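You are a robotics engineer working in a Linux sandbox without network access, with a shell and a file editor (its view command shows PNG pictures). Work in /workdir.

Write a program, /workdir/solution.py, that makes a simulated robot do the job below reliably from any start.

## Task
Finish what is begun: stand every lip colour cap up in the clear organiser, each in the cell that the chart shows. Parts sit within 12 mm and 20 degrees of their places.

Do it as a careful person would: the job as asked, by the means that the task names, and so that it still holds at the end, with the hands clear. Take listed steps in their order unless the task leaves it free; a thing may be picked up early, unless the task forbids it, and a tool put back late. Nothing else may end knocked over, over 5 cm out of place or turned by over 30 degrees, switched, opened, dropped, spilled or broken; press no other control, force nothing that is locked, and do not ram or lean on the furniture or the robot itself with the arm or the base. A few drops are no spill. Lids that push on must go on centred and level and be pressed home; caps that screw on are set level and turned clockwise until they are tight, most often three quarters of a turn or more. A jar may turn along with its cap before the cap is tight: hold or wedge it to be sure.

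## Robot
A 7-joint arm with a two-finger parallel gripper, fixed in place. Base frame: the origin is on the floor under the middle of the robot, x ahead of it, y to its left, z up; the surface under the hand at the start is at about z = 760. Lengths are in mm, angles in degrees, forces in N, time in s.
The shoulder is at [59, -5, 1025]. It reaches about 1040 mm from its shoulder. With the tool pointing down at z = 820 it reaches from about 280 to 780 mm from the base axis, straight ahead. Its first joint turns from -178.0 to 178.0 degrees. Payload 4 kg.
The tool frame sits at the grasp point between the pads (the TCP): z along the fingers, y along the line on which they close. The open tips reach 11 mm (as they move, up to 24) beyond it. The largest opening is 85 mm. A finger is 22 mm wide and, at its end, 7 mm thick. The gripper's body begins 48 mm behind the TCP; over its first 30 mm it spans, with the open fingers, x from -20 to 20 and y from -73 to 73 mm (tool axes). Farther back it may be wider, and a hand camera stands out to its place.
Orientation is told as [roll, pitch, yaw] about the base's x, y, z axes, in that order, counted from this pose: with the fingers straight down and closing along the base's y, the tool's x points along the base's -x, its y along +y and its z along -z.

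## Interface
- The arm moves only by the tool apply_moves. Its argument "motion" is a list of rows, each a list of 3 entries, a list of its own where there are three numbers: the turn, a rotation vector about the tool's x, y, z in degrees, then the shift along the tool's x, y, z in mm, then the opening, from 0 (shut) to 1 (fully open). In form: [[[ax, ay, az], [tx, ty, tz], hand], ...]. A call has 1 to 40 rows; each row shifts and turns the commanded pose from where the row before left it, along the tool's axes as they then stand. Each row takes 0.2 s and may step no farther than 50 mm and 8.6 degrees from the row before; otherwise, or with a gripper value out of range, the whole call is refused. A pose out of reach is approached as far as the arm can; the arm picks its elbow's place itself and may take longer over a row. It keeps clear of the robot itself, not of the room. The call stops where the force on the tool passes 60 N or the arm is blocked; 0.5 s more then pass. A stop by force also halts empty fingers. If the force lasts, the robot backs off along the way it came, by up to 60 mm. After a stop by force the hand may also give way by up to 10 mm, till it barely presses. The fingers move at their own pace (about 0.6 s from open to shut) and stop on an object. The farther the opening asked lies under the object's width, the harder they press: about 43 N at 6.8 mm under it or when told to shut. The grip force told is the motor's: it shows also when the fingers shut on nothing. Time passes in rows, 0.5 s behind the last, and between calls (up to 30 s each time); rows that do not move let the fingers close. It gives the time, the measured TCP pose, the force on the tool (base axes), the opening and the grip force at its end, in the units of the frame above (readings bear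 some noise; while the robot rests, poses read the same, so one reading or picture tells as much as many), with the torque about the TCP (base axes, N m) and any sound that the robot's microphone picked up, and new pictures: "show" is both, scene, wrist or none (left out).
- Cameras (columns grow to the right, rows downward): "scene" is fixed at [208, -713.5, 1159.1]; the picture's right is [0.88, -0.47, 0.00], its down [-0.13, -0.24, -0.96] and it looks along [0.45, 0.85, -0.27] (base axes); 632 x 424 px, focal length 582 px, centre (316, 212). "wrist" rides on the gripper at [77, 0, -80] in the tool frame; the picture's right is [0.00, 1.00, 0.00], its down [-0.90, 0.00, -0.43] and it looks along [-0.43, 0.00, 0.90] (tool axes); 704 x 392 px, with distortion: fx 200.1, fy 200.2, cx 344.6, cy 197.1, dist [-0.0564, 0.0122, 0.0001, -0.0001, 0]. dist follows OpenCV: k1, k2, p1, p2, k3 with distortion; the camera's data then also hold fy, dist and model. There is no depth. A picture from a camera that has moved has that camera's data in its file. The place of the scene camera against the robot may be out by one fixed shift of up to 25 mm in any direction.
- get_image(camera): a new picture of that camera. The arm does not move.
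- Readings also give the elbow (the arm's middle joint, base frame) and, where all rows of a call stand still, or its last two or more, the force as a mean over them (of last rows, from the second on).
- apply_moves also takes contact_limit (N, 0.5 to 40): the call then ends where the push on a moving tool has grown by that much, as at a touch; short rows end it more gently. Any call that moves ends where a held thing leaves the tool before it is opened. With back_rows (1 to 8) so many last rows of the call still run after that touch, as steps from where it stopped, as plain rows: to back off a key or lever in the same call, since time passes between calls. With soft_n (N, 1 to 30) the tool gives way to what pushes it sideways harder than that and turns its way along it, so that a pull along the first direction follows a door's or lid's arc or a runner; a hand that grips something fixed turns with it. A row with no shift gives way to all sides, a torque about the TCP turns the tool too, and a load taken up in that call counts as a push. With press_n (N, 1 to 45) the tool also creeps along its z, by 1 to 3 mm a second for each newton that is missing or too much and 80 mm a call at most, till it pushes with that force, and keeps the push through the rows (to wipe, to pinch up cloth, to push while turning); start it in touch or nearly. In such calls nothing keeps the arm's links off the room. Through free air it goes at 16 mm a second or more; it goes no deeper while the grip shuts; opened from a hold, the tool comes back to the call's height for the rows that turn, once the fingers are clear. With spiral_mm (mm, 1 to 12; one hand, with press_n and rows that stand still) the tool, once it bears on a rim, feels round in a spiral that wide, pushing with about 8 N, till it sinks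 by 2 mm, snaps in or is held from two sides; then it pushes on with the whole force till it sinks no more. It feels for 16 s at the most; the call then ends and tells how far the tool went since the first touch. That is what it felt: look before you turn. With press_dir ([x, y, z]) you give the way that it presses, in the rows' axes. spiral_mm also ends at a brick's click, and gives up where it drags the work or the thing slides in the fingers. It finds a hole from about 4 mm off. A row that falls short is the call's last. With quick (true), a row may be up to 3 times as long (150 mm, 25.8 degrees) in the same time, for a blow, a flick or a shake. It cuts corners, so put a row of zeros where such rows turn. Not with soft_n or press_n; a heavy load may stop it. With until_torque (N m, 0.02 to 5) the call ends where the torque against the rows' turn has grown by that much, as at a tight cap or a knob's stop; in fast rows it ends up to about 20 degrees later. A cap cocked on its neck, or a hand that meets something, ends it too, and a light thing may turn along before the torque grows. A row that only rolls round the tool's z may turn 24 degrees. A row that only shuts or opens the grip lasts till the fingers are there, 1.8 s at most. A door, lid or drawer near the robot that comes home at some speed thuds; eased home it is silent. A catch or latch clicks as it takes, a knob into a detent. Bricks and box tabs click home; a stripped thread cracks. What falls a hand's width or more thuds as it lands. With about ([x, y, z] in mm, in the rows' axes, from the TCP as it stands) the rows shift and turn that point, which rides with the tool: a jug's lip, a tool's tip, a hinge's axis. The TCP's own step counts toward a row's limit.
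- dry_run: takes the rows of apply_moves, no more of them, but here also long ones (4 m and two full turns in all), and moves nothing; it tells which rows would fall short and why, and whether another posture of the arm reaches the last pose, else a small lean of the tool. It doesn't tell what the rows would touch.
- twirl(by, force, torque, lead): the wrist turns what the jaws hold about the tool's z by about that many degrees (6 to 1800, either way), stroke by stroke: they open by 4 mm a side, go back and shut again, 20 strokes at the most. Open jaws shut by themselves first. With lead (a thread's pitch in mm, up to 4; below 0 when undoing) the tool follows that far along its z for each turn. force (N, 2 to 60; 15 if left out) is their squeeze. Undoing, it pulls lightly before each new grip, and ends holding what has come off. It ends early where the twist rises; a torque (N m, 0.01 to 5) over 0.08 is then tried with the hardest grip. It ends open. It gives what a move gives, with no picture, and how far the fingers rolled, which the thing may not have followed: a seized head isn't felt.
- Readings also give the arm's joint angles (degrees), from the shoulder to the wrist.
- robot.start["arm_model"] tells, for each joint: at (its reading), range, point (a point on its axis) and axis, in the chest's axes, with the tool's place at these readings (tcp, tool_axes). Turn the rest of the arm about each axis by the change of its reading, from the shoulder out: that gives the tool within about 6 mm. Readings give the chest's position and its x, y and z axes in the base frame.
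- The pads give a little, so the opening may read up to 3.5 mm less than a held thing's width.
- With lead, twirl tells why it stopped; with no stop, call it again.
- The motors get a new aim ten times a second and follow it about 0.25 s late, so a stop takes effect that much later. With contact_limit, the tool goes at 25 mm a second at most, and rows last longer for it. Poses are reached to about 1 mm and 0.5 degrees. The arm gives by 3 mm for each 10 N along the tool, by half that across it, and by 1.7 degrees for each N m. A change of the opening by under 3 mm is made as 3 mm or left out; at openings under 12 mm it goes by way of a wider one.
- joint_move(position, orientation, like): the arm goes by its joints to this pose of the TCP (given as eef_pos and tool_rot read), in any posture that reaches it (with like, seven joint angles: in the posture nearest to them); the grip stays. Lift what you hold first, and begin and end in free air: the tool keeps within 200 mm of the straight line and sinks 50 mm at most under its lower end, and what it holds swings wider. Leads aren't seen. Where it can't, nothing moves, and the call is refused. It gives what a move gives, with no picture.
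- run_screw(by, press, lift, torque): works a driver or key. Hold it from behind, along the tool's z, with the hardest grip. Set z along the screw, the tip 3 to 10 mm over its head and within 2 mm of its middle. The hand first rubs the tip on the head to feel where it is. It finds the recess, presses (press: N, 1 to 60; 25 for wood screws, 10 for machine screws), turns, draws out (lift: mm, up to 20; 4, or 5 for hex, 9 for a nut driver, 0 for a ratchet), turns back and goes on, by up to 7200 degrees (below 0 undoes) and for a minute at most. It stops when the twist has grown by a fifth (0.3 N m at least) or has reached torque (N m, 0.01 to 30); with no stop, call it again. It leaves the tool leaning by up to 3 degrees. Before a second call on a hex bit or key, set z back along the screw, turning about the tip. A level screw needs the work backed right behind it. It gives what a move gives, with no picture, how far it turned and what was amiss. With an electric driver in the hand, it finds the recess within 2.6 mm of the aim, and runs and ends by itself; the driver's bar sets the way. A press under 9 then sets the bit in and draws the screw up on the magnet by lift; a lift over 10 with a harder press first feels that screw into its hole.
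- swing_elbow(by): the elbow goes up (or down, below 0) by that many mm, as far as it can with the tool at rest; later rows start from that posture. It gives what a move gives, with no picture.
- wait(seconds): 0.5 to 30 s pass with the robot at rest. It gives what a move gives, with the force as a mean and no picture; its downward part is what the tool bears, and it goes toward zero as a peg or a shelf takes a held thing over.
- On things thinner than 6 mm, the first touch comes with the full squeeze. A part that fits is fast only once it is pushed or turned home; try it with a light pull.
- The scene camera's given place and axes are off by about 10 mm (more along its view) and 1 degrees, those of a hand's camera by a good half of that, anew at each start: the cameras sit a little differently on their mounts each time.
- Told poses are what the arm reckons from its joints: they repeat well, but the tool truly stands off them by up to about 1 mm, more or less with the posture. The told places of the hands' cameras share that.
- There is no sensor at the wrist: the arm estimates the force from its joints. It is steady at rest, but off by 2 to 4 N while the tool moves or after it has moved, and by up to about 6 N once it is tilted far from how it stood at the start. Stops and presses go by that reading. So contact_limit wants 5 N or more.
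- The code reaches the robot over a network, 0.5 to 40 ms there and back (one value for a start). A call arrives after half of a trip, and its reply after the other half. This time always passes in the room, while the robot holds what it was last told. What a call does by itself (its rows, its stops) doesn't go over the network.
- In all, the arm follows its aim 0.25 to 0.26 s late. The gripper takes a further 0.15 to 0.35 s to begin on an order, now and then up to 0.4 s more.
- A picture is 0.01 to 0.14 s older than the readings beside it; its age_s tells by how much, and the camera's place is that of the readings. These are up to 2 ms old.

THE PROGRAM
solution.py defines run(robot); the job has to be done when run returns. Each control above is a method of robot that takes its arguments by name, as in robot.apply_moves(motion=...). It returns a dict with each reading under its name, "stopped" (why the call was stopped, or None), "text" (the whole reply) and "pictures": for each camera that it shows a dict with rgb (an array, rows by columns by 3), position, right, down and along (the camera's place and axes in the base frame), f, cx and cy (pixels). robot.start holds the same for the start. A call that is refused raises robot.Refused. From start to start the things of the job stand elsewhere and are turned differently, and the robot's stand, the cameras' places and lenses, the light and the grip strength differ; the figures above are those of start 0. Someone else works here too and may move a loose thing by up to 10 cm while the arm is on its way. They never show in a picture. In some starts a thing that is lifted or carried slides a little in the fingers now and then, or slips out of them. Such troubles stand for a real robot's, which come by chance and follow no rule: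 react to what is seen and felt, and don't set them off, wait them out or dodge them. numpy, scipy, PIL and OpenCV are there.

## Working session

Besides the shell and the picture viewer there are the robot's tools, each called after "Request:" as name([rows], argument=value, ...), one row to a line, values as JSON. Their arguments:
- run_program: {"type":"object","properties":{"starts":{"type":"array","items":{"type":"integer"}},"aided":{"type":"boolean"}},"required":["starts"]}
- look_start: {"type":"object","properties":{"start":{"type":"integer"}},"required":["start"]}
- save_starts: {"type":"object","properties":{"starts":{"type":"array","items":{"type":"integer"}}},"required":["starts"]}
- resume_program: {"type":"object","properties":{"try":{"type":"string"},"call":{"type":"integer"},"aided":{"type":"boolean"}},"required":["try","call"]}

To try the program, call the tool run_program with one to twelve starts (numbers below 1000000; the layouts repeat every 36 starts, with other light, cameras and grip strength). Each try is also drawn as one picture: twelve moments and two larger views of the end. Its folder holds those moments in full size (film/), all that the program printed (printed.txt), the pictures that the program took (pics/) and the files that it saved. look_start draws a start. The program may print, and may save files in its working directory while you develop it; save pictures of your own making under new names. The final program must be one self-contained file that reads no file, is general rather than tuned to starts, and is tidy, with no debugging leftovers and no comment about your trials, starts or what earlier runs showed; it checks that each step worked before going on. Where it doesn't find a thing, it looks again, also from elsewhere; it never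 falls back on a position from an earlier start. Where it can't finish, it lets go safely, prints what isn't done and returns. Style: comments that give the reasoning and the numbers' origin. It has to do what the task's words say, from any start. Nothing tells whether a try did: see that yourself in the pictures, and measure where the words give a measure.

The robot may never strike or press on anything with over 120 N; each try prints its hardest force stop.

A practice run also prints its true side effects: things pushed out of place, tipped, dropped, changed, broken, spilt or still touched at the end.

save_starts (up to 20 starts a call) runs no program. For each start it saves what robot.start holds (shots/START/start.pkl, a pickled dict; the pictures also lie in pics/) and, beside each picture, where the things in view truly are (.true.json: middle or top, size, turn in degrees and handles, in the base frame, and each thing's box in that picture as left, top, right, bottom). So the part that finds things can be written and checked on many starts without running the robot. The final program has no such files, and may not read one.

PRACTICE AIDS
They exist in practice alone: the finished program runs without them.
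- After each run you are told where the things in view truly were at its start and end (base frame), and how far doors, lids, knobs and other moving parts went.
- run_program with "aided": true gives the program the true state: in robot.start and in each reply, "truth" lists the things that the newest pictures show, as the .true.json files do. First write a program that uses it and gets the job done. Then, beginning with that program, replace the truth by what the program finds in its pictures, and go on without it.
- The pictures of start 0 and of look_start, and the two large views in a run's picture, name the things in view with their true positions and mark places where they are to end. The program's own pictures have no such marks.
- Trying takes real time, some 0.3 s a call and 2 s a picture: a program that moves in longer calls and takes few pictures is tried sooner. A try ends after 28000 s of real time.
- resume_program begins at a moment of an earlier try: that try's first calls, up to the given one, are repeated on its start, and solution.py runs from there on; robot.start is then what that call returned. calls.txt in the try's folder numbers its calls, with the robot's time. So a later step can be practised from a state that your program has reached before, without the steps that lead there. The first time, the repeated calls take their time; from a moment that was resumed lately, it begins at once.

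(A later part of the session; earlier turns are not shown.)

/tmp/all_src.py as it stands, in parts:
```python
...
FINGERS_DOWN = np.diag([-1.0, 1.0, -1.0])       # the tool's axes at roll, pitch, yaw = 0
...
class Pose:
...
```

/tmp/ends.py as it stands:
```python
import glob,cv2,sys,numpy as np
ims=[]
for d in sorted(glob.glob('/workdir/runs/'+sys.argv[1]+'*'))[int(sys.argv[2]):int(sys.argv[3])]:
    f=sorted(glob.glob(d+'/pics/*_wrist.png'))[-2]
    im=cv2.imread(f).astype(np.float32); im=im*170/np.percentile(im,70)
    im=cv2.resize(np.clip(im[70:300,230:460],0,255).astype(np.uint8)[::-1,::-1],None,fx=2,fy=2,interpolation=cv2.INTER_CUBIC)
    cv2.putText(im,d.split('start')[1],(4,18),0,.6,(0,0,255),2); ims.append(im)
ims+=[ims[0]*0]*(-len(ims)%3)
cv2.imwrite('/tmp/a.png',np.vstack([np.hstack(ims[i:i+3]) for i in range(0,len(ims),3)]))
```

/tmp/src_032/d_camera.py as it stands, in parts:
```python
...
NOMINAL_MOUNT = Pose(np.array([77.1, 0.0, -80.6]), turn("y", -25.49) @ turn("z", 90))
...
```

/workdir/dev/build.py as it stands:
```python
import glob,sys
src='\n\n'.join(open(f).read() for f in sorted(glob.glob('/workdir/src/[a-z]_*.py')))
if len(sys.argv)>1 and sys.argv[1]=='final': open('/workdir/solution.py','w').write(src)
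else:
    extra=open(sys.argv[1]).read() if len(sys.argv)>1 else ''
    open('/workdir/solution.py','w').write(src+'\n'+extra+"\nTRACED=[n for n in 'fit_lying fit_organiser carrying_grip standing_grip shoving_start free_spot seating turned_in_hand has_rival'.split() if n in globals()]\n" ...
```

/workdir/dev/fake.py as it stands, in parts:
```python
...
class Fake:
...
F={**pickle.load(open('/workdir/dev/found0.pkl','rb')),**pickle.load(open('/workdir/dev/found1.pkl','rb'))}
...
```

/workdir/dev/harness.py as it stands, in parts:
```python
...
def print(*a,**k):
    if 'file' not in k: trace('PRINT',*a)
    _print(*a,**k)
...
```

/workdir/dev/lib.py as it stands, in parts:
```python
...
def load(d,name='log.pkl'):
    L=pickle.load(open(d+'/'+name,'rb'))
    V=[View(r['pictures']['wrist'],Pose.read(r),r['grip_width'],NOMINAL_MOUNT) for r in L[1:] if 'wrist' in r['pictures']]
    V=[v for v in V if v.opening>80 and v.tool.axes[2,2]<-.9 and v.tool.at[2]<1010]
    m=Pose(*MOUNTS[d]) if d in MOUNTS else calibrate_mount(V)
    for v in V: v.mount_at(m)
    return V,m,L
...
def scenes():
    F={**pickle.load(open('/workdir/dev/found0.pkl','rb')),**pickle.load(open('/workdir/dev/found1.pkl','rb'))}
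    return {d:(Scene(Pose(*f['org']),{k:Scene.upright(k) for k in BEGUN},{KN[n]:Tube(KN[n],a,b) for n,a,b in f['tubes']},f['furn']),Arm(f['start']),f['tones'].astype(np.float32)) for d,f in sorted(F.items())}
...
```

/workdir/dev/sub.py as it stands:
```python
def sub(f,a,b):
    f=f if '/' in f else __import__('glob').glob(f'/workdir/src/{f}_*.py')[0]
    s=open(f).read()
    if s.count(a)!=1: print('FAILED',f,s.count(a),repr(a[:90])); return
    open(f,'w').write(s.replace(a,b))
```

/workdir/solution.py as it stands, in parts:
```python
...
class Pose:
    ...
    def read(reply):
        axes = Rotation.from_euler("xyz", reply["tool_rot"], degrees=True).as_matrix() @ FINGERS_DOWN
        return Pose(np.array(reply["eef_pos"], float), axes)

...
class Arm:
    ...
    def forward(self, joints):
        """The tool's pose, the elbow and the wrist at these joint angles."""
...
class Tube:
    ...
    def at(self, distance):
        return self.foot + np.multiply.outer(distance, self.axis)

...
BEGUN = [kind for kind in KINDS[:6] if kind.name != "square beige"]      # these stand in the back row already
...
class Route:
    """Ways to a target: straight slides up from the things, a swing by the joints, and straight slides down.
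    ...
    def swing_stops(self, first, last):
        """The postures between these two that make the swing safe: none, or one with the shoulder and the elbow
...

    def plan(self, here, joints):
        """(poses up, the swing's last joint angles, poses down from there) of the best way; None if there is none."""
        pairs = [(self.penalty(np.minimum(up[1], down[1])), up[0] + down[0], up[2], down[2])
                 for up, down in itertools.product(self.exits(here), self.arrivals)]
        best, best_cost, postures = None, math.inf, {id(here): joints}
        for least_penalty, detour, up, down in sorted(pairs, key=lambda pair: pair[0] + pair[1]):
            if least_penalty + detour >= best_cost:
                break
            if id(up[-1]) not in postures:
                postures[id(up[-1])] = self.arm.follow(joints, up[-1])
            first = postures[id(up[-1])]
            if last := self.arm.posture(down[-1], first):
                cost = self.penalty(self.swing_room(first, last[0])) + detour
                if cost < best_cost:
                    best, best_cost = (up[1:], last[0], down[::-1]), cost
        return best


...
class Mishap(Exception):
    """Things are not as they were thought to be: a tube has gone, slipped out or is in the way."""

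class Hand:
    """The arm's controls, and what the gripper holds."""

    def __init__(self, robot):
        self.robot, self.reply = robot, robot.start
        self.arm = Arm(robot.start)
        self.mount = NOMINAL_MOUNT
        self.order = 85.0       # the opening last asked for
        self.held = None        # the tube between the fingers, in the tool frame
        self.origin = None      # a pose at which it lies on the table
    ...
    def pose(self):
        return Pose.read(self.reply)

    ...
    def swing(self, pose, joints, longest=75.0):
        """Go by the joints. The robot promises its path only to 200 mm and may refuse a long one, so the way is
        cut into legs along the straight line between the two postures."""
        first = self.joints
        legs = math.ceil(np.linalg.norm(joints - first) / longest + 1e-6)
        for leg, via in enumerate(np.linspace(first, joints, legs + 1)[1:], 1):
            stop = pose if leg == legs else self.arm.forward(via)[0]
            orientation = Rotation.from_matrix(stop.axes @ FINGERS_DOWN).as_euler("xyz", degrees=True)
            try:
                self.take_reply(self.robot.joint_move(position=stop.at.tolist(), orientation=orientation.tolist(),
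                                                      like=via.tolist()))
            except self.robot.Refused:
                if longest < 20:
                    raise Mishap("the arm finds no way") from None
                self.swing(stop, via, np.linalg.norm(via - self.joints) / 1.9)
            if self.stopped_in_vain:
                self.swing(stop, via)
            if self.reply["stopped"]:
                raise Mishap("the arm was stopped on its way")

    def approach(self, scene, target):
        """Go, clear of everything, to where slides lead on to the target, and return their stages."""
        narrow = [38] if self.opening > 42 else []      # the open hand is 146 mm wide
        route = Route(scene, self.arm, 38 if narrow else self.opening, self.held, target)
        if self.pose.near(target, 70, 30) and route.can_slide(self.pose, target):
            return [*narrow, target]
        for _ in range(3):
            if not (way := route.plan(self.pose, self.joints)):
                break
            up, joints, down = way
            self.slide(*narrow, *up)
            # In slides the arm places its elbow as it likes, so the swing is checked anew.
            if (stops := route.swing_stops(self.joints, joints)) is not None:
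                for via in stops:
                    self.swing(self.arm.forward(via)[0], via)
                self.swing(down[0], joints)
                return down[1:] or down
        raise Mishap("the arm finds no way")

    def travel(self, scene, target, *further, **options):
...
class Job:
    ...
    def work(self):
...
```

```bash
cd /workdir; python - <<'E'
exec(open('dev/sub.py').read())
sub('j','''class Hand:
''','''class NoWay(Mishap):
    def __init__(self):
        super().__init__("the arm finds no way")


class Hand:
''')
sub('j','''                    raise Mishap("the arm finds no way") from None''','''                    raise NoWay from None''')
sub('j','''        for _ in range(3):
            if not (way := route.plan''','''        for _ in range(5):
            if not (way := route.plan''')
sub('j','''            if (stops := route.swing_stops(self.joints, joints)) is not None:
                for via in stops:
                    self.swing(self.arm.forward(via)[0], via)
                self.swing(down[0], joints)
                return down[1:] or down
        raise Mishap("the arm finds no way")
''','''            if (stops := route.swing_stops(self.joints, joints)) is None:
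                continue
            try:
                for via in stops:
                    self.swing(self.arm.forward(via)[0], via)
                self.swing(down[0], joints)
                return down[1:] or down
            except NoWay:       # the robot also keeps clear of itself, which the arm's model leaves out
                route.rule_out(down[0])
        raise NoWay
''')
sub('i','''    def plan(self, here, joints):''','''    def rule_out(self, pose):
        """Let no further swing end at this pose, or at the next higher or lower one."""
        self.arrivals = [(length, room, way) for length, room, way in self.arrivals
                         if math.dist(way[-1].at, pose.at) > 45]

    def plan(self, here, joints):''')
E
diff -r /tmp/src_032 src; python dev/build.py final; awk 'length>120' solution.py | wc -l
cat > /tmp/r2.py <<'E'
__name__='x'
exec(open('/workdir/dev/fake.py').read())
print([(d.split('start')[1],int(S.organiser.at[0])) for d,(S,a,t) in scenes().items() if S.organiser.at[0]<690])
class Ref(Exception): pass
Fake.Refused=Ref; _jm=Fake.joint_move; N=[0]
def jm(s,position,orientation,like):
    if math.hypot(*position[:2])<LIM and position[2]<1030: N[0]+=1; raise Ref()
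    return _jm(s,position,orientation,like)
Fake.joint_move=jm; LIM=float(sys.argv[2])
_ro=Route.rule_out
def ro(s,p): print('rule out',p.at.round()); _ro(s,p)
Route.rule_out=ro
d=[d for d in scenes() if d.endswith('start'+sys.argv[1])][0]; S,arm,t=scenes()[d]
R=Fake(arm,F[d]['start']); J=Job(R); R.job=J; J.scene=S; J.done.update(BEGUN); J.work(); print(d,N,R.n,R.min.round(),R.low[:4])
E
head -5 dev/lib.py; (OMP_NUM_THREADS=1 timeout 280 python /tmp/r2.py 4 335 > /tmp/o1 2>&1 &  OMP_NUM_THREADS=1 timeout 280 python /tmp/r2.py 13 375 > /tmp/o2 2>&1; wait); cat /tmp/o1 /tmp/o2
```

```text
diff -r /tmp/src_032/i_ways.py src/i_ways.py
68a69,73
>     def rule_out(self, pose):
>         """Let no further swing end at this pose, or at the next higher or lower one."""
>         self.arrivals = [(length, room, way) for length, room, way in self.arrivals
>                          if math.dist(way[-1].at, pose.at) > 45]
> 
diff -r /tmp/src_032/j_hand.py src/j_hand.py
6a7,11
> class NoWay(Mishap):
>     def __init__(self):
>         super().__init__("the arm finds no way")
> 
> 
81c86
<                     raise Mishap("the arm finds no way") from None
---
>                     raise NoWay from None
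94c99
<         for _ in range(3):
---
>         for _ in range(5):
100c105,107
<             if (stops := route.swing_stops(self.joints, joints)) is not None:
---
>             if (stops := route.swing_stops(self.joints, joints)) is None:
>                 continue
>             try:
105c112,114
<         raise Mishap("the arm finds no way")
---
>             except NoWay:       # the robot also keeps clear of itself, which the arm's model leaves out
>                 route.rule_out(down[0])
>         raise NoWay
0
import glob,pickle,time,json,os,sys
_src=''.join(open(f).read()+'\n\n' for f in sorted(glob.glob('/workdir/src/[a-z]_*.py')))
open('/tmp/all_src.py','w').write(_src); exec(compile(_src,'/tmp/all_src.py','exec'),globals())
np.set_printoptions(suppress=True,precision=2,linewidth=200)
SURVEYS=sorted(glob.glob('/workdir/runs/01[01]_*')); OLD=sorted(glob.glob('/workdir/runs/00[45]_*'))
[('0', 526), ('4', 478), ('6', 478), ('13', 476), ('72', 525)]
All lip colours stand in their cells.
/workdir/runs/004_start4 [0] 581 [20.  8. 54.] [('slide', array([30., -5., 75.])), ('slide', array([ 30., -13.,  47.]))]
[('0', 526), ('4', 478), ('6', 478), ('13', 476), ('72', 525)]
rule out [347.  65. 957.]
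rule out [329. 102. 952.]
rule out [360.  99. 977.]
All lip colours stand in their cells.
/workdir/runs/010_start13 [9] 580 [13.  9. 50.] [('slide', array([30., -9., 47.])), ('reach', array([ 566.,  -57., 1004.]))]
```

```bash
cd /workdir; cp solution.py /tmp/final_034.py; grep -c "_Proxy" solution.py; sed -i "s#f=sorted(glob.glob(d+'/pics/\*_wrist.png'))\[-2\]#f=sorted(glob.glob(d+'/pics/*_wrist.png'),key=lambda f:int(f.split('/')[-1].split('_')[0]))[-2]#" /tmp/ends.py; grep -n "f=sorted" /tmp/ends.py
```

```text
0
4:    f=sorted(glob.glob(d+'/pics/*_wrist.png'),key=lambda f:int(f.split('/')[-1].split('_')[0]))[-2]
```

Request:
run_program(starts=[720004,900004,900040,900006,900042,900013,900001,900009,900018,900023,900025])

```text
start 720004: the program ran to its end; ended at 1592 s after 658 calls; force stops 0; side effects: none; picture: runs/034_start720004/film.png
truly, at the start (base frame, mm): clear lipstick organiser middle [479.0, -86.0, 791.0], turned -93.0 degrees; black lipstick middle [545.0, 66.0, 770.0], turned -175.0 degrees; pale pink lemon-print lip gloss middle [700.0, 7.0, 769.0], turned 54.0 degrees; lilac-cap lip gloss middle [619.0, -167.0, 769.0], turned 23.0 degrees; peach lemon-print lip gloss middle [661.0, -231.0, 769.0], turned -92.0 degrees; square pink lipstick middle [785.0, -83.0, 771.0], turned -114.0 degrees; gold-cap lip gloss middle [776.0, -246.0, 768.0], turned -90.0 degrees; crusted cream lip oil middle [683.0, 181.0, 768.0], turned 81.0 degrees; silver-cap lip gloss middle [696.0, -73.0, 768.0], turned 2.0 degrees; purple lip cream middle [581.0, -123.0, 768.0], turned -13.0 degrees; coral and pink lip tint middle [620.0, 15.0, 768.0], turned -161.0 degrees; flower-cap lip gloss middle [606.0, 2.0, 767.0], turned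 16.0 degrees; red-striped lip tint middle [631.0, -145.0, 769.0], turned 24.0 degrees; crusted white lip tint middle [687.0, 162.0, 766.0], turned 82.0 degrees; clear pink lip gloss middle [709.0, -144.0, 768.0], turned -96.0 degrees; short pink black-cap lip gloss middle [672.0, 125.0, 768.0], turned 83.0 degrees
truly, at the end (base frame, mm): clear lipstick organiser middle [479.0, -86.0, 791.0], turned -93.0 degrees; black lipstick middle [445.0, -22.0, 776.0], turned -111.0 degrees; pale pink lemon-print lip gloss middle [444.0, -46.0, 786.0], turned -93.0 degrees; lilac-cap lip gloss middle [443.0, -74.0, 788.0], turned -89.0 degrees; peach lemon-print lip gloss middle [441.0, -95.0, 788.0], turned -115.0 degrees; square pink lipstick middle [440.0, -122.0, 776.0], turned -93.0 degrees; gold-cap lip gloss middle [439.0, -144.0, 789.0], turned -94.0 degrees; crusted cream lip oil middle [470.0, -23.0, 796.0], turned 39.0 degrees; silver-cap lip gloss middle [469.0, -48.0, 803.0], turned -82.0 degrees; purple lip cream middle [468.0, -71.0, 808.0], turned -132.0 degrees; coral and pink lip tint middle [467.0, -96.0, 807.0], turned -91.0 degrees; flower-cap lip gloss middle [466.0, -125.0, 804.0], turned -93.0 degrees; crusted white lip tint middle [496.0, -23.0, 813.0], turned 3.0 degrees; clear pink lip gloss middle [493.0, -49.0, 823.0], turned -95.0 degrees; short pink black-cap lip gloss middle [494.0, -73.0, 806.0], turned -77.0 degrees; long red black-cap lip gloss middle [492.0, -97.0, 813.0], turned -95.0 degrees
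Looking again: short, black cap was hemmed in.
Looking again: long, black cap was hemmed in.
All lip colours stand in their cells.

start 900004: the program ran to its end; ended at 1442 s after 597 calls; force stops 0; side effects: none; picture: runs/034_start900004/film.png
truly, at the start (base frame, mm): clear lipstick organiser middle [479.0, -86.0, 791.0], turned -93.0 degrees; black lipstick middle [545.0, 66.0, 770.0], turned -175.0 degrees; pale pink lemon-print lip gloss middle [700.0, 7.0, 769.0], turned 54.0 degrees; lilac-cap lip gloss middle [619.0, -167.0, 769.0], turned 22.0 degrees; peach lemon-print lip gloss middle [661.0, -231.0, 769.0], turned -92.0 degrees; square pink lipstick middle [785.0, -83.0, 771.0], turned -114.0 degrees; gold-cap lip gloss middle [776.0, -246.0, 768.0], turned -90.0 degrees; crusted cream lip oil middle [683.0, 181.0, 768.0], turned 81.0 degrees; silver-cap lip gloss middle [696.0, -74.0, 768.0], turned 2.0 degrees; purple lip cream middle [581.0, -123.0, 768.0], turned -13.0 degrees; coral and pink lip tint middle [620.0, 15.0, 768.0], turned -161.0 degrees; flower-cap lip gloss middle [606.0, 1.0, 767.0], turned 15.0 degrees; red-striped lip tint middle [631.0, -146.0, 769.0], turned 24.0 degrees; crusted white lip tint middle [687.0, 162.0, 766.0], turned 82.0 degrees; clear pink lip gloss middle [709.0, -144.0, 768.0], turned -96.0 degrees; short pink black-cap lip gloss middle [672.0, 124.0, 768.0], turned 83.0 degrees
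truly, at the end (base frame, mm): clear lipstick organiser middle [479.0, -86.0, 791.0], turned -93.0 degrees; black lipstick middle [443.0, -21.0, 776.0], turned -109.0 degrees; pale pink lemon-print lip gloss middle [442.0, -47.0, 786.0], turned -92.0 degrees; lilac-cap lip gloss middle [441.0, -73.0, 788.0], turned -90.0 degrees; peach lemon-print lip gloss middle [441.0, -97.0, 788.0], turned -95.0 degrees; square pink lipstick middle [439.0, -121.0, 776.0], turned -93.0 degrees; gold-cap lip gloss middle [437.0, -146.0, 789.0], turned -95.0 degrees; crusted cream lip oil middle [467.0, -22.0, 796.0], turned 139.0 degrees; silver-cap lip gloss middle [467.0, -46.0, 803.0], turned -95.0 degrees; purple lip cream middle [467.0, -73.0, 808.0], turned -132.0 degrees; coral and pink lip tint middle [464.0, -96.0, 807.0], turned -95.0 degrees; flower-cap lip gloss middle [465.0, -126.0, 804.0], turned -76.0 degrees; crusted white lip tint middle [493.0, -25.0, 813.0], turned -93.0 degrees; clear pink lip gloss middle [491.0, -48.0, 823.0], turned -95.0 degrees; short pink black-cap lip gloss middle [491.0, -73.0, 806.0], turned -93.0 degrees; long red black-cap lip gloss middle [490.0, -98.0, 813.0], turned -82.0 degrees
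Looking again: long, black cap was hemmed in.
All lip colours stand in their cells.

start 900040: the program ran to its end; ended at 1501 s after 608 calls; force stops 0; side effects: none; picture: runs/034_start900040/film.png
truly, at the start (base frame, mm): clear lipstick organiser middle [479.0, -86.0, 791.0], turned -93.0 degrees; black lipstick middle [545.0, 66.0, 770.0], turned -175.0 degrees; pale pink lemon-print lip gloss middle [700.0, 7.0, 769.0], turned 54.0 degrees; lilac-cap lip gloss middle [619.0, -167.0, 769.0], turned 23.0 degrees; peach lemon-print lip gloss middle [661.0, -231.0, 769.0], turned -92.0 degrees; square pink lipstick middle [785.0, -83.0, 771.0], turned -114.0 degrees; gold-cap lip gloss middle [776.0, -246.0, 768.0], turned -90.0 degrees; crusted cream lip oil middle [683.0, 181.0, 768.0], turned 81.0 degrees; silver-cap lip gloss middle [696.0, -73.0, 768.0], turned 2.0 degrees; purple lip cream middle [581.0, -123.0, 768.0], turned -13.0 degrees; coral and pink lip tint middle [620.0, 15.0, 768.0], turned -161.0 degrees; flower-cap lip gloss middle [606.0, 2.0, 767.0], turned 16.0 degrees; red-striped lip tint middle [631.0, -145.0, 769.0], turned 24.0 degrees; crusted white lip tint middle [687.0, 162.0, 766.0], turned 82.0 degrees; clear pink lip gloss middle [709.0, -144.0, 768.0], turned -96.0 degrees; short pink black-cap lip gloss middle [672.0, 125.0, 768.0], turned 83.0 degrees
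truly, at the end (base frame, mm): clear lipstick organiser middle [479.0, -86.0, 791.0], turned -93.0 degrees; black lipstick middle [445.0, -21.0, 776.0], turned -115.0 degrees; pale pink lemon-print lip gloss middle [444.0, -47.0, 786.0], turned -94.0 degrees; lilac-cap lip gloss middle [442.0, -73.0, 788.0], turned -93.0 degrees; peach lemon-print lip gloss middle [441.0, -96.0, 788.0], turned -121.0 degrees; square pink lipstick middle [440.0, -121.0, 776.0], turned -93.0 degrees; gold-cap lip gloss middle [439.0, -147.0, 789.0], turned -93.0 degrees; crusted cream lip oil middle [469.0, -24.0, 796.0], turned 165.0 degrees; silver-cap lip gloss middle [468.0, -47.0, 803.0], turned -72.0 degrees; purple lip cream middle [468.0, -72.0, 808.0], turned -134.0 degrees; coral and pink lip tint middle [466.0, -98.0, 807.0], turned -92.0 degrees; flower-cap lip gloss middle [465.0, -125.0, 804.0], turned -93.0 degrees; crusted white lip tint middle [494.0, -24.0, 813.0], turned -94.0 degrees; clear pink lip gloss middle [494.0, -49.0, 823.0], turned -96.0 degrees; short pink black-cap lip gloss middle [494.0, -74.0, 806.0], turned -84.0 degrees; long red black-cap lip gloss middle [492.0, -99.0, 813.0], turned -108.0 degrees
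Looking again: short, black cap was hemmed in.
Looking again: long, black cap was hemmed in.
All lip colours stand in their cells.

start 900006: the program ran to its end; ended at 1439 s after 574 calls; force stops 0; side effects: lip goldcap/cap is still touched; picture: runs/034_start900006/film.png
truly, at the start (base frame, mm): clear lipstick organiser middle [479.0, -33.0, 791.0], turned -92.0 degrees; black lipstick middle [568.0, -15.0, 770.0], turned -166.0 degrees; pale pink lemon-print lip gloss middle [611.0, -91.0, 769.0], turned 76.0 degrees; lilac-cap lip gloss middle [549.0, -192.0, 769.0], turned 1.0 degrees; peach lemon-print lip gloss middle [721.0, -259.0, 769.0], turned -103.0 degrees; square pink lipstick middle [593.0, -287.0, 771.0], turned -95.0 degrees; gold-cap lip gloss middle [716.0, -307.0, 768.0], turned -92.0 degrees; crusted cream lip oil middle [683.0, 131.0, 768.0], turned 81.0 degrees; silver-cap lip gloss middle [638.0, -168.0, 768.0], turned 24.0 degrees; purple lip cream middle [701.0, -75.0, 768.0], turned 14.0 degrees; coral and pink lip tint middle [620.0, -35.0, 768.0], turned -161.0 degrees; flower-cap lip gloss middle [606.0, -49.0, 767.0], turned 15.0 degrees; red-striped lip tint middle [631.0, -196.0, 769.0], turned 24.0 degrees; crusted white lip tint middle [687.0, 112.0, 766.0], turned 82.0 degrees; clear pink lip gloss middle [790.0, -143.0, 768.0], turned -75.0 degrees; short pink black-cap lip gloss middle [672.0, 74.0, 768.0], turned 83.0 degrees
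truly, at the end (base frame, mm): clear lipstick organiser middle [479.0, -33.0, 791.0], turned -92.0 degrees; black lipstick middle [443.0, 31.0, 776.0], turned -94.0 degrees; pale pink lemon-print lip gloss middle [442.0, 5.0, 786.0], turned -164.0 degrees; peach lemon-print lip gloss middle [721.0, -259.0, 769.0], turned -103.0 degrees; square pink lipstick middle [593.0, -287.0, 771.0], turned -95.0 degrees; gold-cap lip gloss middle [716.0, -308.0, 813.0], turned -91.0 degrees; crusted cream lip oil middle [468.0, 30.0, 796.0], turned -115.0 degrees; silver-cap lip gloss middle [467.0, 6.0, 803.0], turned 98.0 degrees; purple lip cream middle [468.0, -20.0, 808.0], turned -133.0 degrees; coral and pink lip tint middle [465.0, -46.0, 807.0], turned 172.0 degrees; flower-cap lip gloss middle [465.0, -73.0, 804.0], turned -82.0 degrees; red-striped lip tint middle [464.0, -96.0, 789.0], turned -67.0 degrees; crusted white lip tint middle [494.0, 28.0, 813.0], turned 158.0 degrees; clear pink lip gloss middle [492.0, 5.0, 823.0], turned -93.0 degrees; frosted-cap lip tint middle [489.0, -70.0, 824.0], turned 16.0 degrees; pink-cap lip gloss middle [489.0, -99.0, 825.0], turned -96.0 degrees
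Looking again: short, black cap was hemmed in.
Looking again: short, black cap was hemmed in.
Looking again: red stripes was hemmed in.
Looking again: coral and pink was hemmed in.
Looking again: coral and pink slipped out of the fingers.
Looking again: the arm finds no way.
Looking again: the arm finds no way.
Looking again: the arm finds no way.
Looking again: the arm finds no way.
Looking again: the arm finds no way.
Looking again: the arm finds no way.
Looking again: the arm finds no way.
Looking again: the arm finds no way.
Looking again: the arm finds no way.
Looking again: the arm finds no way.
Looking again: the arm finds no way.
Looking again: the arm finds no way.
Looking again: the arm finds no way.
Looking again: the arm finds no way.
Looking again: the arm finds no way.
Looking again: the arm finds no way.
Looking again: the arm finds no way.
Looking again: the arm finds no way.
Looking again: the arm finds no way.
Looking again: the arm finds no way.
Looking again: the arm finds no way.
Looking again: the arm finds no way.
Looking again: the arm finds no way.
Looking again: the arm finds no way.
Looking again: the arm finds no way.
Looking again: the arm finds no way.
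Looking again: the arm finds no way.
Looking again: the arm finds no way.
Looking again: the arm finds no way.
Looking again: the arm finds no way.
Looking again: the arm finds no way.
Looking again: the arm finds no way.
Looking again: the arm finds no way.
Looking again: the arm finds no way.
Looking again: the arm finds no way.
Looking again: the arm finds no way.
Looking again: the arm finds no way.
Looking again: the arm finds no way.
Looking again: the arm finds no way.
Looking again: the arm finds no way.
Looking again: the arm finds no way.
Looking again: the arm finds no way.
Looking again: the arm finds no way.
Not seen standing in its cell: lilac cap, no lemon; peach, lemon; square pink lipstick; brown, gold cap

start 900042: the program ran to its end; ended at 1654 s after 668 calls; force stops 0; side effects: none; picture: runs/034_start900042/film.png
truly, at the start (base frame, mm): clear lipstick organiser middle [479.0, -33.0, 791.0], turned -92.0 degrees; black lipstick middle [568.0, -15.0, 770.0], turned -166.0 degrees; pale pink lemon-print lip gloss middle [611.0, -91.0, 769.0], turned 76.0 degrees; lilac-cap lip gloss middle [549.0, -192.0, 769.0], turned 1.0 degrees; peach lemon-print lip gloss middle [721.0, -259.0, 769.0], turned -103.0 degrees; square pink lipstick middle [593.0, -287.0, 771.0], turned -95.0 degrees; gold-cap lip gloss middle [716.0, -307.0, 768.0], turned -92.0 degrees; crusted cream lip oil middle [683.0, 131.0, 768.0], turned 81.0 degrees; silver-cap lip gloss middle [638.0, -168.0, 768.0], turned 24.0 degrees; purple lip cream middle [701.0, -75.0, 768.0], turned 14.0 degrees; coral and pink lip tint middle [620.0, -35.0, 768.0], turned -161.0 degrees; flower-cap lip gloss middle [606.0, -49.0, 767.0], turned 15.0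 degrees; red-striped lip tint middle [631.0, -196.0, 769.0], turned 24.0 degrees; crusted white lip tint middle [687.0, 112.0, 766.0], turned 82.0 degrees; clear pink lip gloss middle [790.0, -143.0, 768.0], turned -75.0 degrees; short pink black-cap lip gloss middle [672.0, 74.0, 768.0], turned 83.0 degrees
truly, at the end (base frame, mm): clear lipstick organiser middle [478.0, -33.0, 791.0], turned -92.0 degrees; pale pink lemon-print lip gloss middle [441.0, 6.0, 786.0], turned -60.0 degrees; lilac-cap lip gloss middle [441.0, -19.0, 788.0], turned -71.0 degrees; peach lemon-print lip gloss middle [441.0, -45.0, 788.0], turned -93.0 degrees; square pink lipstick middle [439.0, -68.0, 776.0], turned -92.0 degrees; gold-cap lip gloss middle [439.0, -96.0, 789.0], turned -91.0 degrees; crusted cream lip oil middle [468.0, 30.0, 796.0], turned 120.0 degrees; silver-cap lip gloss middle [466.0, 8.0, 803.0], turned -104.0 degrees; purple lip cream middle [467.0, -20.0, 808.0], turned -113.0 degrees; coral and pink lip tint middle [466.0, -45.0, 807.0], turned -32.0 degrees; flower-cap lip gloss middle [465.0, -74.0, 804.0], turned -105.0 degrees; red-striped lip tint middle [465.0, -95.0, 789.0], turned -126.0 degrees; crusted white lip tint middle [493.0, 29.0, 813.0], turned -70.0 degrees; clear pink lip gloss middle [492.0, 3.0, 823.0], turned -95.0 degrees; long red black-cap lip gloss middle [490.0, -45.0, 813.0], turned -100.0 degrees; frosted-cap lip tint middle [491.0, -70.0, 824.0], turned -46.0 degrees
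Looking again: long, black cap was hemmed in.
Looking again: slim white, crusted slipped out of the fingers.
Looking again: coral and pink was hemmed in.
All lip colours stand in their cells.

start 900013: the program ran to its end; ended at 1495 s after 635 calls; force stops 0; side effects: none; picture: runs/034_start900013/film.png
truly, at the start (base frame, mm): clear lipstick organiser middle [478.0, 102.0, 791.0], turned -94.0 degrees; black lipstick middle [568.0, 135.0, 770.0], turned -166.0 degrees; pale pink lemon-print lip gloss middle [611.0, 59.0, 769.0], turned 76.0 degrees; lilac-cap lip gloss middle [619.0, -67.0, 769.0], turned 22.0 degrees; peach lemon-print lip gloss middle [787.0, -50.0, 769.0], turned -97.0 degrees; square pink lipstick middle [671.0, -107.0, 771.0], turned -98.0 degrees; gold-cap lip gloss middle [759.0, -145.0, 768.0], turned -80.0 degrees; crusted cream lip oil middle [683.0, 281.0, 768.0], turned 81.0 degrees; silver-cap lip gloss middle [638.0, -18.0, 768.0], turned 24.0 degrees; purple lip cream middle [578.0, -55.0, 768.0], turned -14.0 degrees; coral and pink lip tint middle [620.0, 115.0, 768.0], turned -161.0 degrees; flower-cap lip gloss middle [606.0, 101.0, 767.0], turned 15.0 degrees; red-striped lip tint middle [631.0, -46.0, 769.0], turned 23.0 degrees; crusted white lip tint middle [687.0, 262.0, 766.0], turned 82.0 degrees; clear pink lip gloss middle [758.0, -7.0, 768.0], turned -86.0 degrees; short pink black-cap lip gloss middle [672.0, 224.0, 768.0], turned 83.0 degrees
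truly, at the end (base frame, mm): clear lipstick organiser middle [478.0, 102.0, 791.0], turned -94.0 degrees; black lipstick middle [446.0, 165.0, 776.0], turned -113.0 degrees; pale pink lemon-print lip gloss middle [443.0, 143.0, 786.0], turned -96.0 degrees; lilac-cap lip gloss middle [442.0, 117.0, 788.0], turned -79.0 degrees; peach lemon-print lip gloss middle [440.0, 92.0, 788.0], turned -114.0 degrees; gold-cap lip gloss middle [435.0, 42.0, 789.0], turned -93.0 degrees; crusted cream lip oil middle [470.0, 164.0, 796.0], turned 146.0 degrees; silver-cap lip gloss middle [468.0, 142.0, 803.0], turned -122.0 degrees; purple lip cream middle [466.0, 116.0, 808.0], turned -134.0 degrees; coral and pink lip tint middle [465.0, 89.0, 807.0], turned -179.0 degrees; flower-cap lip gloss middle [464.0, 61.0, 804.0], turned -94.0 degrees; red-striped lip tint middle [460.0, 40.0, 789.0], turned -74.0 degrees; crusted white lip tint middle [496.0, 163.0, 813.0], turned -103.0 degrees; clear pink lip gloss middle [493.0, 136.0, 823.0], turned -96.0 degrees; short pink black-cap lip gloss middle [493.0, 114.0, 806.0], turned -95.0 degrees; long red black-cap lip gloss middle [489.0, 89.0, 813.0], turned -93.0 degrees
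Looking again: long, black cap was hemmed in.
Looking again: red stripes was hemmed in.
All lip colours stand in their cells.

start 900001: the program ran to its end; ended at 1423 s after 587 calls; force stops 0; side effects: none; picture: runs/034_start900001/film.png
truly, at the start (base frame, mm): clear lipstick organiser middle [747.0, 14.0, 791.0], turned -91.0 degrees; black lipstick middle [580.0, 79.0, 770.0], turned -179.0 degrees; pale pink lemon-print lip gloss middle [661.0, 9.0, 769.0], turned 76.0 degrees; lilac-cap lip gloss middle [669.0, -117.0, 769.0], turned 22.0 degrees; peach lemon-print lip gloss middle [748.0, -141.0, 769.0], turned -97.0 degrees; square pink lipstick middle [721.0, -157.0, 771.0], turned -98.0 degrees; gold-cap lip gloss middle [776.0, -197.0, 768.0], turned -79.0 degrees; crusted cream lip oil middle [733.0, 231.0, 768.0], turned 81.0 degrees; silver-cap lip gloss middle [688.0, -68.0, 768.0], turned 24.0 degrees; purple lip cream middle [611.0, -125.0, 768.0], turned -26.0 degrees; coral and pink lip tint middle [670.0, 65.0, 768.0], turned -161.0 degrees; flower-cap lip gloss middle [656.0, 51.0, 767.0], turned 15.0 degrees; red-striped lip tint middle [681.0, -96.0, 769.0], turned 24.0 degrees; crusted white lip tint middle [737.0, 212.0, 766.0], turned 82.0 degrees; clear pink lip gloss middle [759.0, -94.0, 768.0], turned -96.0 degrees; short pink black-cap lip gloss middle [722.0, 174.0, 768.0], turned 83.0 degrees
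truly, at the end (base frame, mm): clear lipstick organiser middle [747.0, 14.0, 791.0], turned -91.0 degrees; black lipstick middle [712.0, 76.0, 776.0], turned -109.0 degrees; pale pink lemon-print lip gloss middle [711.0, 51.0, 786.0], turned -91.0 degrees; lilac-cap lip gloss middle [708.0, 28.0, 788.0], turned -93.0 degrees; peach lemon-print lip gloss middle [710.0, 3.0, 788.0], turned -113.0 degrees; square pink lipstick middle [708.0, -23.0, 776.0], turned -92.0 degrees; gold-cap lip gloss middle [709.0, -49.0, 789.0], turned -91.0 degrees; crusted cream lip oil middle [736.0, 78.0, 796.0], turned -54.0 degrees; purple lip cream middle [735.0, 27.0, 808.0], turned -166.0 degrees; coral and pink lip tint middle [735.0, 2.0, 807.0], turned -71.0 degrees; crusted white lip tint middle [762.0, 77.0, 813.0], turned 84.0 degrees; clear pink lip gloss middle [762.0, 50.0, 823.0], turned -94.0 degrees; frosted-cap lip tint middle [758.0, -22.0, 824.0], turned -121.0 degrees; pink-cap lip gloss middle [758.0, -49.0, 825.0], turned -93.0 degrees; square silver lip gloss middle [786.0, 75.0, 829.0], turned -91.0 degrees; tulip-top lip gloss middle [785.0, 25.0, 831.0], turned -91.0 degrees
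Looking again: long, black cap was hemmed in.
All lip colours stand in their cells.

start 900009: the program ran to its end; ended at 2135 s after 876 calls; force stops 0; side effects: none; picture: runs/034_start900009/film.png
truly, at the start (base frame, mm): clear lipstick organiser middle [697.0, -36.0, 791.0], turned -91.0 degrees; black lipstick middle [537.0, 1.0, 770.0], turned 177.0 degrees; pale pink lemon-print lip gloss middle [611.0, -41.0, 769.0], turned 76.0 degrees; lilac-cap lip gloss middle [623.0, -199.0, 769.0], turned 17.0 degrees; peach lemon-print lip gloss middle [698.0, -191.0, 769.0], turned -97.0 degrees; square pink lipstick middle [671.0, -207.0, 771.0], turned -98.0 degrees; gold-cap lip gloss middle [707.0, -260.0, 768.0], turned -80.0 degrees; crusted cream lip oil middle [683.0, 181.0, 768.0], turned 81.0 degrees; silver-cap lip gloss middle [638.0, -118.0, 768.0], turned 24.0 degrees; purple lip cream middle [581.0, -123.0, 768.0], turned -13.0 degrees; coral and pink lip tint middle [620.0, 15.0, 768.0], turned -161.0 degrees; flower-cap lip gloss middle [606.0, 2.0, 767.0], turned 19.0 degrees; red-striped lip tint middle [631.0, -146.0, 769.0], turned 24.0 degrees; crusted white lip tint middle [687.0, 162.0, 766.0], turned 82.0 degrees; clear pink lip gloss middle [709.0, -144.0, 768.0], turned -96.0 degrees; short pink black-cap lip gloss middle [672.0, 124.0, 768.0], turned 83.0 degrees
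truly, at the end (base frame, mm): clear lipstick organiser middle [697.0, -36.0, 791.0], turned -91.0 degrees; black lipstick middle [662.0, 27.0, 776.0], turned -113.0 degrees; pale pink lemon-print lip gloss middle [660.0, 2.0, 786.0], turned -91.0 degrees; lilac-cap lip gloss middle [660.0, -23.0, 788.0], turned -96.0 degrees; peach lemon-print lip gloss middle [660.0, -49.0, 788.0], turned -130.0 degrees; square pink lipstick middle [658.0, -73.0, 776.0], turned -91.0 degrees; crusted cream lip oil middle [686.0, 26.0, 796.0], turned 165.0 degrees; silver-cap lip gloss middle [685.0, 4.0, 803.0], turned 19.0 degrees; purple lip cream middle [686.0, -25.0, 808.0], turned -120.0 degrees; coral and pink lip tint middle [684.0, -49.0, 807.0], turned -72.0 degrees; crusted white lip tint middle [712.0, 26.0, 813.0], turned 118.0 degrees; clear pink lip gloss middle [710.0, 1.0, 823.0], turned 18.0 degrees; long red black-cap lip gloss middle [710.0, -48.0, 813.0], turned -20.0 degrees; frosted-cap lip tint middle [708.0, -74.0, 824.0], turned 98.0 degrees; pink-cap lip gloss middle [709.0, -101.0, 825.0], turned -81.0 degrees; square silver lip gloss middle [736.0, 25.0, 829.0], turned -91.0 degrees
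Looking again: short, black cap was hemmed in.
Looking again: long, black cap was hemmed in.
Looking again: long, black cap was hemmed in.
Looking again: slim white, crusted was hemmed in.
Looking again: long, all pink slipped out of the fingers.
Looking again: red, silver cap is no longer where it was.
Looking again: lilac cap, no lemon was hemmed in.
All lip colours stand in their cells.

start 900018: the program ran to its end; ended at 1432 s after 592 calls; force stops 0; side effects: none; picture: runs/034_start900018/film.png
truly, at the start (base frame, mm): clear lipstick organiser middle [747.0, 64.0, 791.0], turned -91.0 degrees; black lipstick middle [589.0, 157.0, 770.0], turned 168.0 degrees; pale pink lemon-print lip gloss middle [661.0, 59.0, 769.0], turned 76.0 degrees; lilac-cap lip gloss middle [669.0, -67.0, 769.0], turned 23.0 degrees; peach lemon-print lip gloss middle [749.0, -90.0, 769.0], turned -97.0 degrees; square pink lipstick middle [721.0, -107.0, 771.0], turned -98.0 degrees; gold-cap lip gloss middle [704.0, -159.0, 768.0], turned -85.0 degrees; crusted cream lip oil middle [733.0, 281.0, 768.0], turned 81.0 degrees; silver-cap lip gloss middle [688.0, -18.0, 768.0], turned 24.0 degrees; purple lip cream middle [581.0, -42.0, 768.0], turned -43.0 degrees; coral and pink lip tint middle [670.0, 115.0, 768.0], turned -161.0 degrees; flower-cap lip gloss middle [656.0, 102.0, 767.0], turned 16.0 degrees; red-striped lip tint middle [681.0, -45.0, 769.0], turned 24.0 degrees; crusted white lip tint middle [737.0, 262.0, 766.0], turned 82.0 degrees; clear pink lip gloss middle [759.0, -44.0, 768.0], turned -96.0 degrees; short pink black-cap lip gloss middle [722.0, 225.0, 768.0], turned 83.0 degrees
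truly, at the end (base frame, mm): clear lipstick organiser middle [747.0, 64.0, 791.0], turned -91.0 degrees; black lipstick middle [711.0, 128.0, 776.0], turned -113.0 degrees; pale pink lemon-print lip gloss middle [712.0, 102.0, 786.0], turned -92.0 degrees; lilac-cap lip gloss middle [709.0, 78.0, 788.0], turned -42.0 degrees; peach lemon-print lip gloss middle [710.0, 53.0, 788.0], turned -111.0 degrees; square pink lipstick middle [709.0, 26.0, 776.0], turned -91.0 degrees; gold-cap lip gloss middle [708.0, 1.0, 789.0], turned -88.0 degrees; silver-cap lip gloss middle [735.0, 104.0, 803.0], turned -61.0 degrees; purple lip cream middle [735.0, 78.0, 808.0], turned -141.0 degrees; coral and pink lip tint middle [734.0, 51.0, 807.0], turned -106.0 degrees; flower-cap lip gloss middle [735.0, 24.0, 804.0], turned -92.0 degrees; red-striped lip tint middle [732.0, 1.0, 789.0], turned -98.0 degrees; clear pink lip gloss middle [761.0, 103.0, 823.0], turned -95.0 degrees; frosted-cap lip tint middle [759.0, 27.0, 824.0], turned -91.0 degrees; pink-cap lip gloss middle [758.0, 1.0, 825.0], turned -95.0 degrees; square silver lip gloss middle [786.0, 126.0, 829.0], turned -91.0 degrees
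Looking again: long, black cap was hemmed in.
Looking again: lilac cap, no lemon slipped out of the fingers.
All lip colours stand in their cells.

start 900023: the program ran to its end; ended at 1483 s after 615 calls; force stops 0; side effects: none; picture: runs/034_start900023/film.png
truly, at the start (base frame, mm): clear lipstick organiser middle [697.0, -36.0, 791.0], turned -91.0 degrees; black lipstick middle [534.0, -19.0, 770.0], turned 170.0 degrees; pale pink lemon-print lip gloss middle [611.0, -41.0, 769.0], turned 76.0 degrees; lilac-cap lip gloss middle [619.0, -167.0, 769.0], turned 23.0 degrees; peach lemon-print lip gloss middle [750.0, -197.0, 769.0], turned -98.0 degrees; square pink lipstick middle [629.0, -227.0, 771.0], turned -105.0 degrees; gold-cap lip gloss middle [740.0, -257.0, 768.0], turned -94.0 degrees; crusted cream lip oil middle [683.0, 181.0, 768.0], turned 81.0 degrees; silver-cap lip gloss middle [638.0, -118.0, 768.0], turned 24.0 degrees; purple lip cream middle [546.0, -152.0, 768.0], turned -27.0 degrees; coral and pink lip tint middle [620.0, 15.0, 768.0], turned -161.0 degrees; flower-cap lip gloss middle [606.0, 2.0, 767.0], turned 16.0 degrees; red-striped lip tint middle [631.0, -145.0, 769.0], turned 24.0 degrees; crusted white lip tint middle [687.0, 162.0, 766.0], turned 82.0 degrees; clear pink lip gloss middle [709.0, -144.0, 768.0], turned -96.0 degrees; short pink black-cap lip gloss middle [672.0, 125.0, 768.0], turned 83.0 degrees
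truly, at the end (base frame, mm): clear lipstick organiser middle [697.0, -36.0, 791.0], turned -91.0 degrees; black lipstick middle [661.0, 28.0, 776.0], turned -115.0 degrees; pale pink lemon-print lip gloss middle [662.0, 3.0, 786.0], turned -93.0 degrees; lilac-cap lip gloss middle [660.0, -22.0, 788.0], turned -92.0 degrees; peach lemon-print lip gloss middle [660.0, -47.0, 788.0], turned -110.0 degrees; square pink lipstick middle [658.0, -72.0, 776.0], turned -91.0 degrees; gold-cap lip gloss middle [658.0, -97.0, 789.0], turned -92.0 degrees; purple lip cream middle [686.0, -22.0, 808.0], turned -121.0 degrees; coral and pink lip tint middle [685.0, -47.0, 807.0], turned -73.0 degrees; red-striped lip tint middle [684.0, -99.0, 789.0], turned -129.0 degrees; clear pink lip gloss middle [710.0, 2.0, 823.0], turned -88.0 degrees; long red black-cap lip gloss middle [709.0, -49.0, 813.0], turned -112.0 degrees; frosted-cap lip tint middle [709.0, -74.0, 824.0], turned -81.0 degrees; pink-cap lip gloss middle [709.0, -101.0, 825.0], turned -94.0 degrees; square silver lip gloss middle [736.0, 26.0, 829.0], turned -91.0 degrees; square beige lip gloss middle [736.0, 1.0, 831.0], turned -91.0 degrees
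Looking again: short, black cap was hemmed in.
Looking again: long, black cap was hemmed in.
All lip colours stand in their cells.

start 900025: the program ran to its end; ended at 1478 s after 602 calls; force stops 0; side effects: none; picture: runs/034_start900025/film.png
truly, at the start (base frame, mm): clear lipstick organiser middle [697.0, 14.0, 791.0], turned -91.0 degrees; black lipstick middle [531.0, 74.0, 770.0], turned -172.0 degrees; pale pink lemon-print lip gloss middle [611.0, 9.0, 769.0], turned 76.0 degrees; lilac-cap lip gloss middle [612.0, -127.0, 769.0], turned 24.0 degrees; peach lemon-print lip gloss middle [706.0, -142.0, 769.0], turned -95.0 degrees; square pink lipstick middle [624.0, -187.0, 771.0], turned -94.0 degrees; gold-cap lip gloss middle [802.0, -181.0, 768.0], turned -84.0 degrees; crusted cream lip oil middle [683.0, 231.0, 768.0], turned 81.0 degrees; silver-cap lip gloss middle [638.0, -68.0, 768.0], turned 24.0 degrees; purple lip cream middle [546.0, -82.0, 768.0], turned 1.0 degrees; coral and pink lip tint middle [620.0, 65.0, 768.0], turned -161.0 degrees; flower-cap lip gloss middle [606.0, 51.0, 767.0], turned 15.0 degrees; red-striped lip tint middle [631.0, -96.0, 769.0], turned 24.0 degrees; crusted white lip tint middle [687.0, 212.0, 766.0], turned 82.0 degrees; clear pink lip gloss middle [709.0, -94.0, 768.0], turned -96.0 degrees; short pink black-cap lip gloss middle [672.0, 174.0, 768.0], turned 83.0 degrees
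truly, at the end (base frame, mm): clear lipstick organiser middle [697.0, 14.0, 791.0], turned -91.0 degrees; black lipstick middle [662.0, 77.0, 776.0], turned -110.0 degrees; pale pink lemon-print lip gloss middle [661.0, 52.0, 786.0], turned -93.0 degrees; lilac-cap lip gloss middle [661.0, 28.0, 788.0], turned -94.0 degrees; peach lemon-print lip gloss middle [660.0, 3.0, 788.0], turned -96.0 degrees; square pink lipstick middle [659.0, -24.0, 776.0], turned -91.0 degrees; gold-cap lip gloss middle [659.0, -48.0, 789.0], turned -92.0 degrees; silver-cap lip gloss middle [686.0, 53.0, 803.0], turned -92.0 degrees; purple lip cream middle [685.0, 28.0, 808.0], turned -120.0 degrees; coral and pink lip tint middle [683.0, 0.0, 807.0], turned -113.0 degrees; flower-cap lip gloss middle [683.0, -27.0, 804.0], turned -93.0 degrees; red-striped lip tint middle [684.0, -49.0, 789.0], turned -112.0 degrees; clear pink lip gloss middle [711.0, 48.0, 823.0], turned -70.0 degrees; frosted-cap lip tint middle [710.0, -24.0, 824.0], turned -93.0 degrees; pink-cap lip gloss middle [708.0, -50.0, 825.0], turned 0.0 degrees; square silver lip gloss middle [736.0, 75.0, 829.0], turned -91.0 degrees
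Looking again: long, black cap was hemmed in.
Looking again: long, all pink slipped out of the fingers.
All lip colours stand in their cells.
```

```bash
cd /workdir; tail -22 runs/034_start900006/calls.txt | awk '{printf "%s %s %s; ",$1,$2,substr($4,1,1)}'; echo; grep -n "class View" -A28 src/d_camera.py; cat > /tmp/r3.py <<'E'
__name__='x'
exec(open('/workdir/dev/lib.py').read())
D='/workdir/runs/034_start900006/pics/'
ns=sorted(int(os.path.basename(f).split('_')[0]) for f in glob.glob(D+'*_wrist.png'))
def pic(n):
    j=json.load(open(f'{D}{n:03d}_wrist.json')); j['rgb']=cv2.imread(f'{D}{n:03d}_wrist.png')[...,::-1].copy()
    cam=Pose(np.array(j['position']),np.array([j['right'],j['down'],j['along']]).T)
    ax=Rotation.from_matrix(cam.axes@NOMINAL_MOUNT.axes.T).as_matrix()
    return j,Pose(cam.at-ax@NOMINAL_MOUNT.at,ax)
E
cat > /tmp/r4.py <<'E'
exec(open('/tmp/r3.py').read())
for n in ns[-75:]:
    p=pic(n)[1]; print(n,p.at.round().astype(int),Rotation.from_matrix(p.axes@FINGERS_DOWN).as_euler('xyz',degrees=True).round().astype(int),end=' | ')
E
OMP_NUM_THREADS=1 python /tmp/r4.py
```

```text
551 1385.0 a; 552 1386.1 a; 553 1387.4 a; 554 1390.7 j; 555 1394.0 j; 556 1396.0 j; 557 1398.1 j; 558 1399.0 a; 559 1400.3 a; 560 1403.6 a; 561 1405.1 a; 562 1410.7 a; 563 1414.5 j; 564 1418.4 j; 565 1422.2 j; 566 1426.1 j; 567 1430.0 j; 568 1431.9 a; 569 1434.7 a; 570 1436.7 a; 571 1438.2 a; 572 1439.3 a; 
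16:class View:
17-    """A picture of the hand camera, with the tool's pose, the opening and the held tube at that moment."""
18-
19-    def __init__(self, picture, tool, opening, mount, held=None):
20-        self.rgb = picture["rgb"]
21-        self.grey = self.rgb.mean(axis=2, dtype=np.float32)
22-        self.focal = np.array([picture["f"], picture["fy"]])
23-        self.centre = np.array([picture["cx"], picture["cy"]]) - 0.5        # told from a pixel's corner
24-        self.distortion = picture["dist"]
25-        self.tool, self.opening, self.held = tool, opening, held
26-        self.mount_at(mount)
27-
28-    def mount_at(self, mount):
29-        self.camera = Pose(self.tool.to_base(mount.at), self.tool.axes @ mount.axes)
30-
31-    def project(self, points):
32-        """Pixels (column, row) of base-frame points; far outside the picture for those that it can't show."""
33-        x, y, depth = np.moveaxis(self.camera.to_own(points), -1, 0)
34-        x, y = x / np.maximum(depth, 1), y / np.maximum(depth, 1)
35-        r2 = np.minimum(x * x + y * y, 6)       # the picture's corners lie at 5; beyond, the polynomial is void
36-        k1, k2, p1, p2, _ = self.distortion
37-        gain = 1 + r2 * (k1 + r2 * k2)
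38-        lens = np.stack([x * gain + 2 * p1 * x * y + p2 * (r2 + 2 * x * x),
39-                         y * gain + p1 * (r2 + 2 * y * y) + 2 * p2 * x * y], axis=-1)
40-        return lens * self.focal + self.centre
41-
42-    def inside(self, pixels):
43-        return ((pixels > 3) & (pixels < np.array(self.grey.shape[::-1]) - 4)).all(axis=-1)
44-
358 [451 -95 900] [  0 -28  -2] | 360 [452 -96 886] [  0 -28  -1] | 366 [646 289 827] [  1  62 172] | 371 [647 288 828] [  0  62 172] | 376 [385  25 952] [  0 -28  -2] | 377 [454  30 902] [  0 -28  -1] | 379 [454  30 890] [  0 -28  -2] | 385 [637 -64 831] [  0   0 110] | 394 [ 543 -260  975] [  0  20 180] | 395 [ 705 -260  975] [   0   20 -180] | 396 [705 -71 975] [   0   20 -180] | 397 [545 -71 974] [  0  20 180] | 398 [545 120 975] [   0   20 -180] | 399 [704 119 975] [   0   20 -180] | 400 [585 311 975] [  0  20 180] | 401 [400 259 975] [   0   20 -180] | 402 [399  80 976] [  0  20 180] | 403 [ 399 -101  975] [  0  20 180] | 404 [ 400 -281  975] [  0  20 180] | 409 [631 -41 831] [  0   0 -69] | 413 [632 -40 830] [  0   0 -68] | 422 [ 499 -121  974] [   0   20 -180] | 423 [ 660 -120  975] [   0   20 -180] | 424 [659  70 976] [   0   20 -180] | 425 [499  69 975] [   0   20 -180] | 426 [499 259 976] [  0  20 180] | 427 [660 259 974] [  0  20 180] | 428 [538 449 976] [   0   20 -180] | 429 [355 399 975] [   0   20 -180] | 430 [355 219 975] [  0  20 180] | 431 [355  40 975] [   0   20 -180] | 433 [ 354 -141  974] [   0   20 -180] | 437 [584 302 826] [  -1   62 -152] | 441 [585 302 827] [  -1   62 -152] | 447 [ 452  -45 1029] [  0 -27  -1] | 448 [452 -44 909] [  0 -28  -2] | 450 [452 -46 897] [  0 -28  -2] | 456 [ 631 -102  831] [  0   0 173] | 460 [ 628 -102  833] [  0  12 173] | 469 [593 -86 832] [  0 -12  94] | 472 [588  13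 833] [10  0 94] | 477 [592   8 833] [10  0 99] | 487 [585 267 827] [   0   62 -156] | 491 [586 269 827] [   1   62 -154] | 496 [ 450  -70 1081] [  0 -28  -2] | 497 [449 -70 921] [  0 -28  -2] | 499 [450 -73 917] [  0 -28  -1] | 506 [ 709 -110  833] [  0  12 -76] | 510 [ 709 -110  832] [  0  12 -77] | 519 [651 -40 827] [  1  62 123] | 524 [648 -38 827] [  1  62 124] | 529 [ 493  -22 1085] [  0 -28  -1] | 530 [454 -20 925] [  0 -28  -2] | 532 [454 -20 920] [  0 -28  -2] | 539 [ 630 -156  830] [  0   0 -54] | 543 [ 632 -156  830] [  0   0 -55] | 554 [584 266 826] [   0   62 -156] | 558 [586 259 827] [   0   62 -154] | 563 [ 454    5 1047] [  0 -28  -2] | 564 [453   5 927] [  0 -28  -2] | 566 [453   5 932] [  0 -28  -1] | 571 [574 333 825] [   0   66 -150] | 575 [575 329 826] [   0   66 -151] | 583 [401   5 964] [  0 -24  -2] | 584 [430   6 879] [  0 -24  -2] | 586 [431   6 868] [  0 -24  -2] | 592 [574 -34 835] [-18   0 -81] | 596 [573 -35 836] [-18   0 -79] | 607 [554 357 825] [   0   66 -147] | 612 [554 356 826] [   0   66 -147] | 619 [363  26 938] [  0 -24  -2] | 620 [434  30 888] [  0 -24  -2] | 622 [432  31 894] [  0 -24  -2] | 629 [ 758 -312  835] [ 11 -24  -6] | 633 [ 759 -312  835] [ 11 -24  -7] | 
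```

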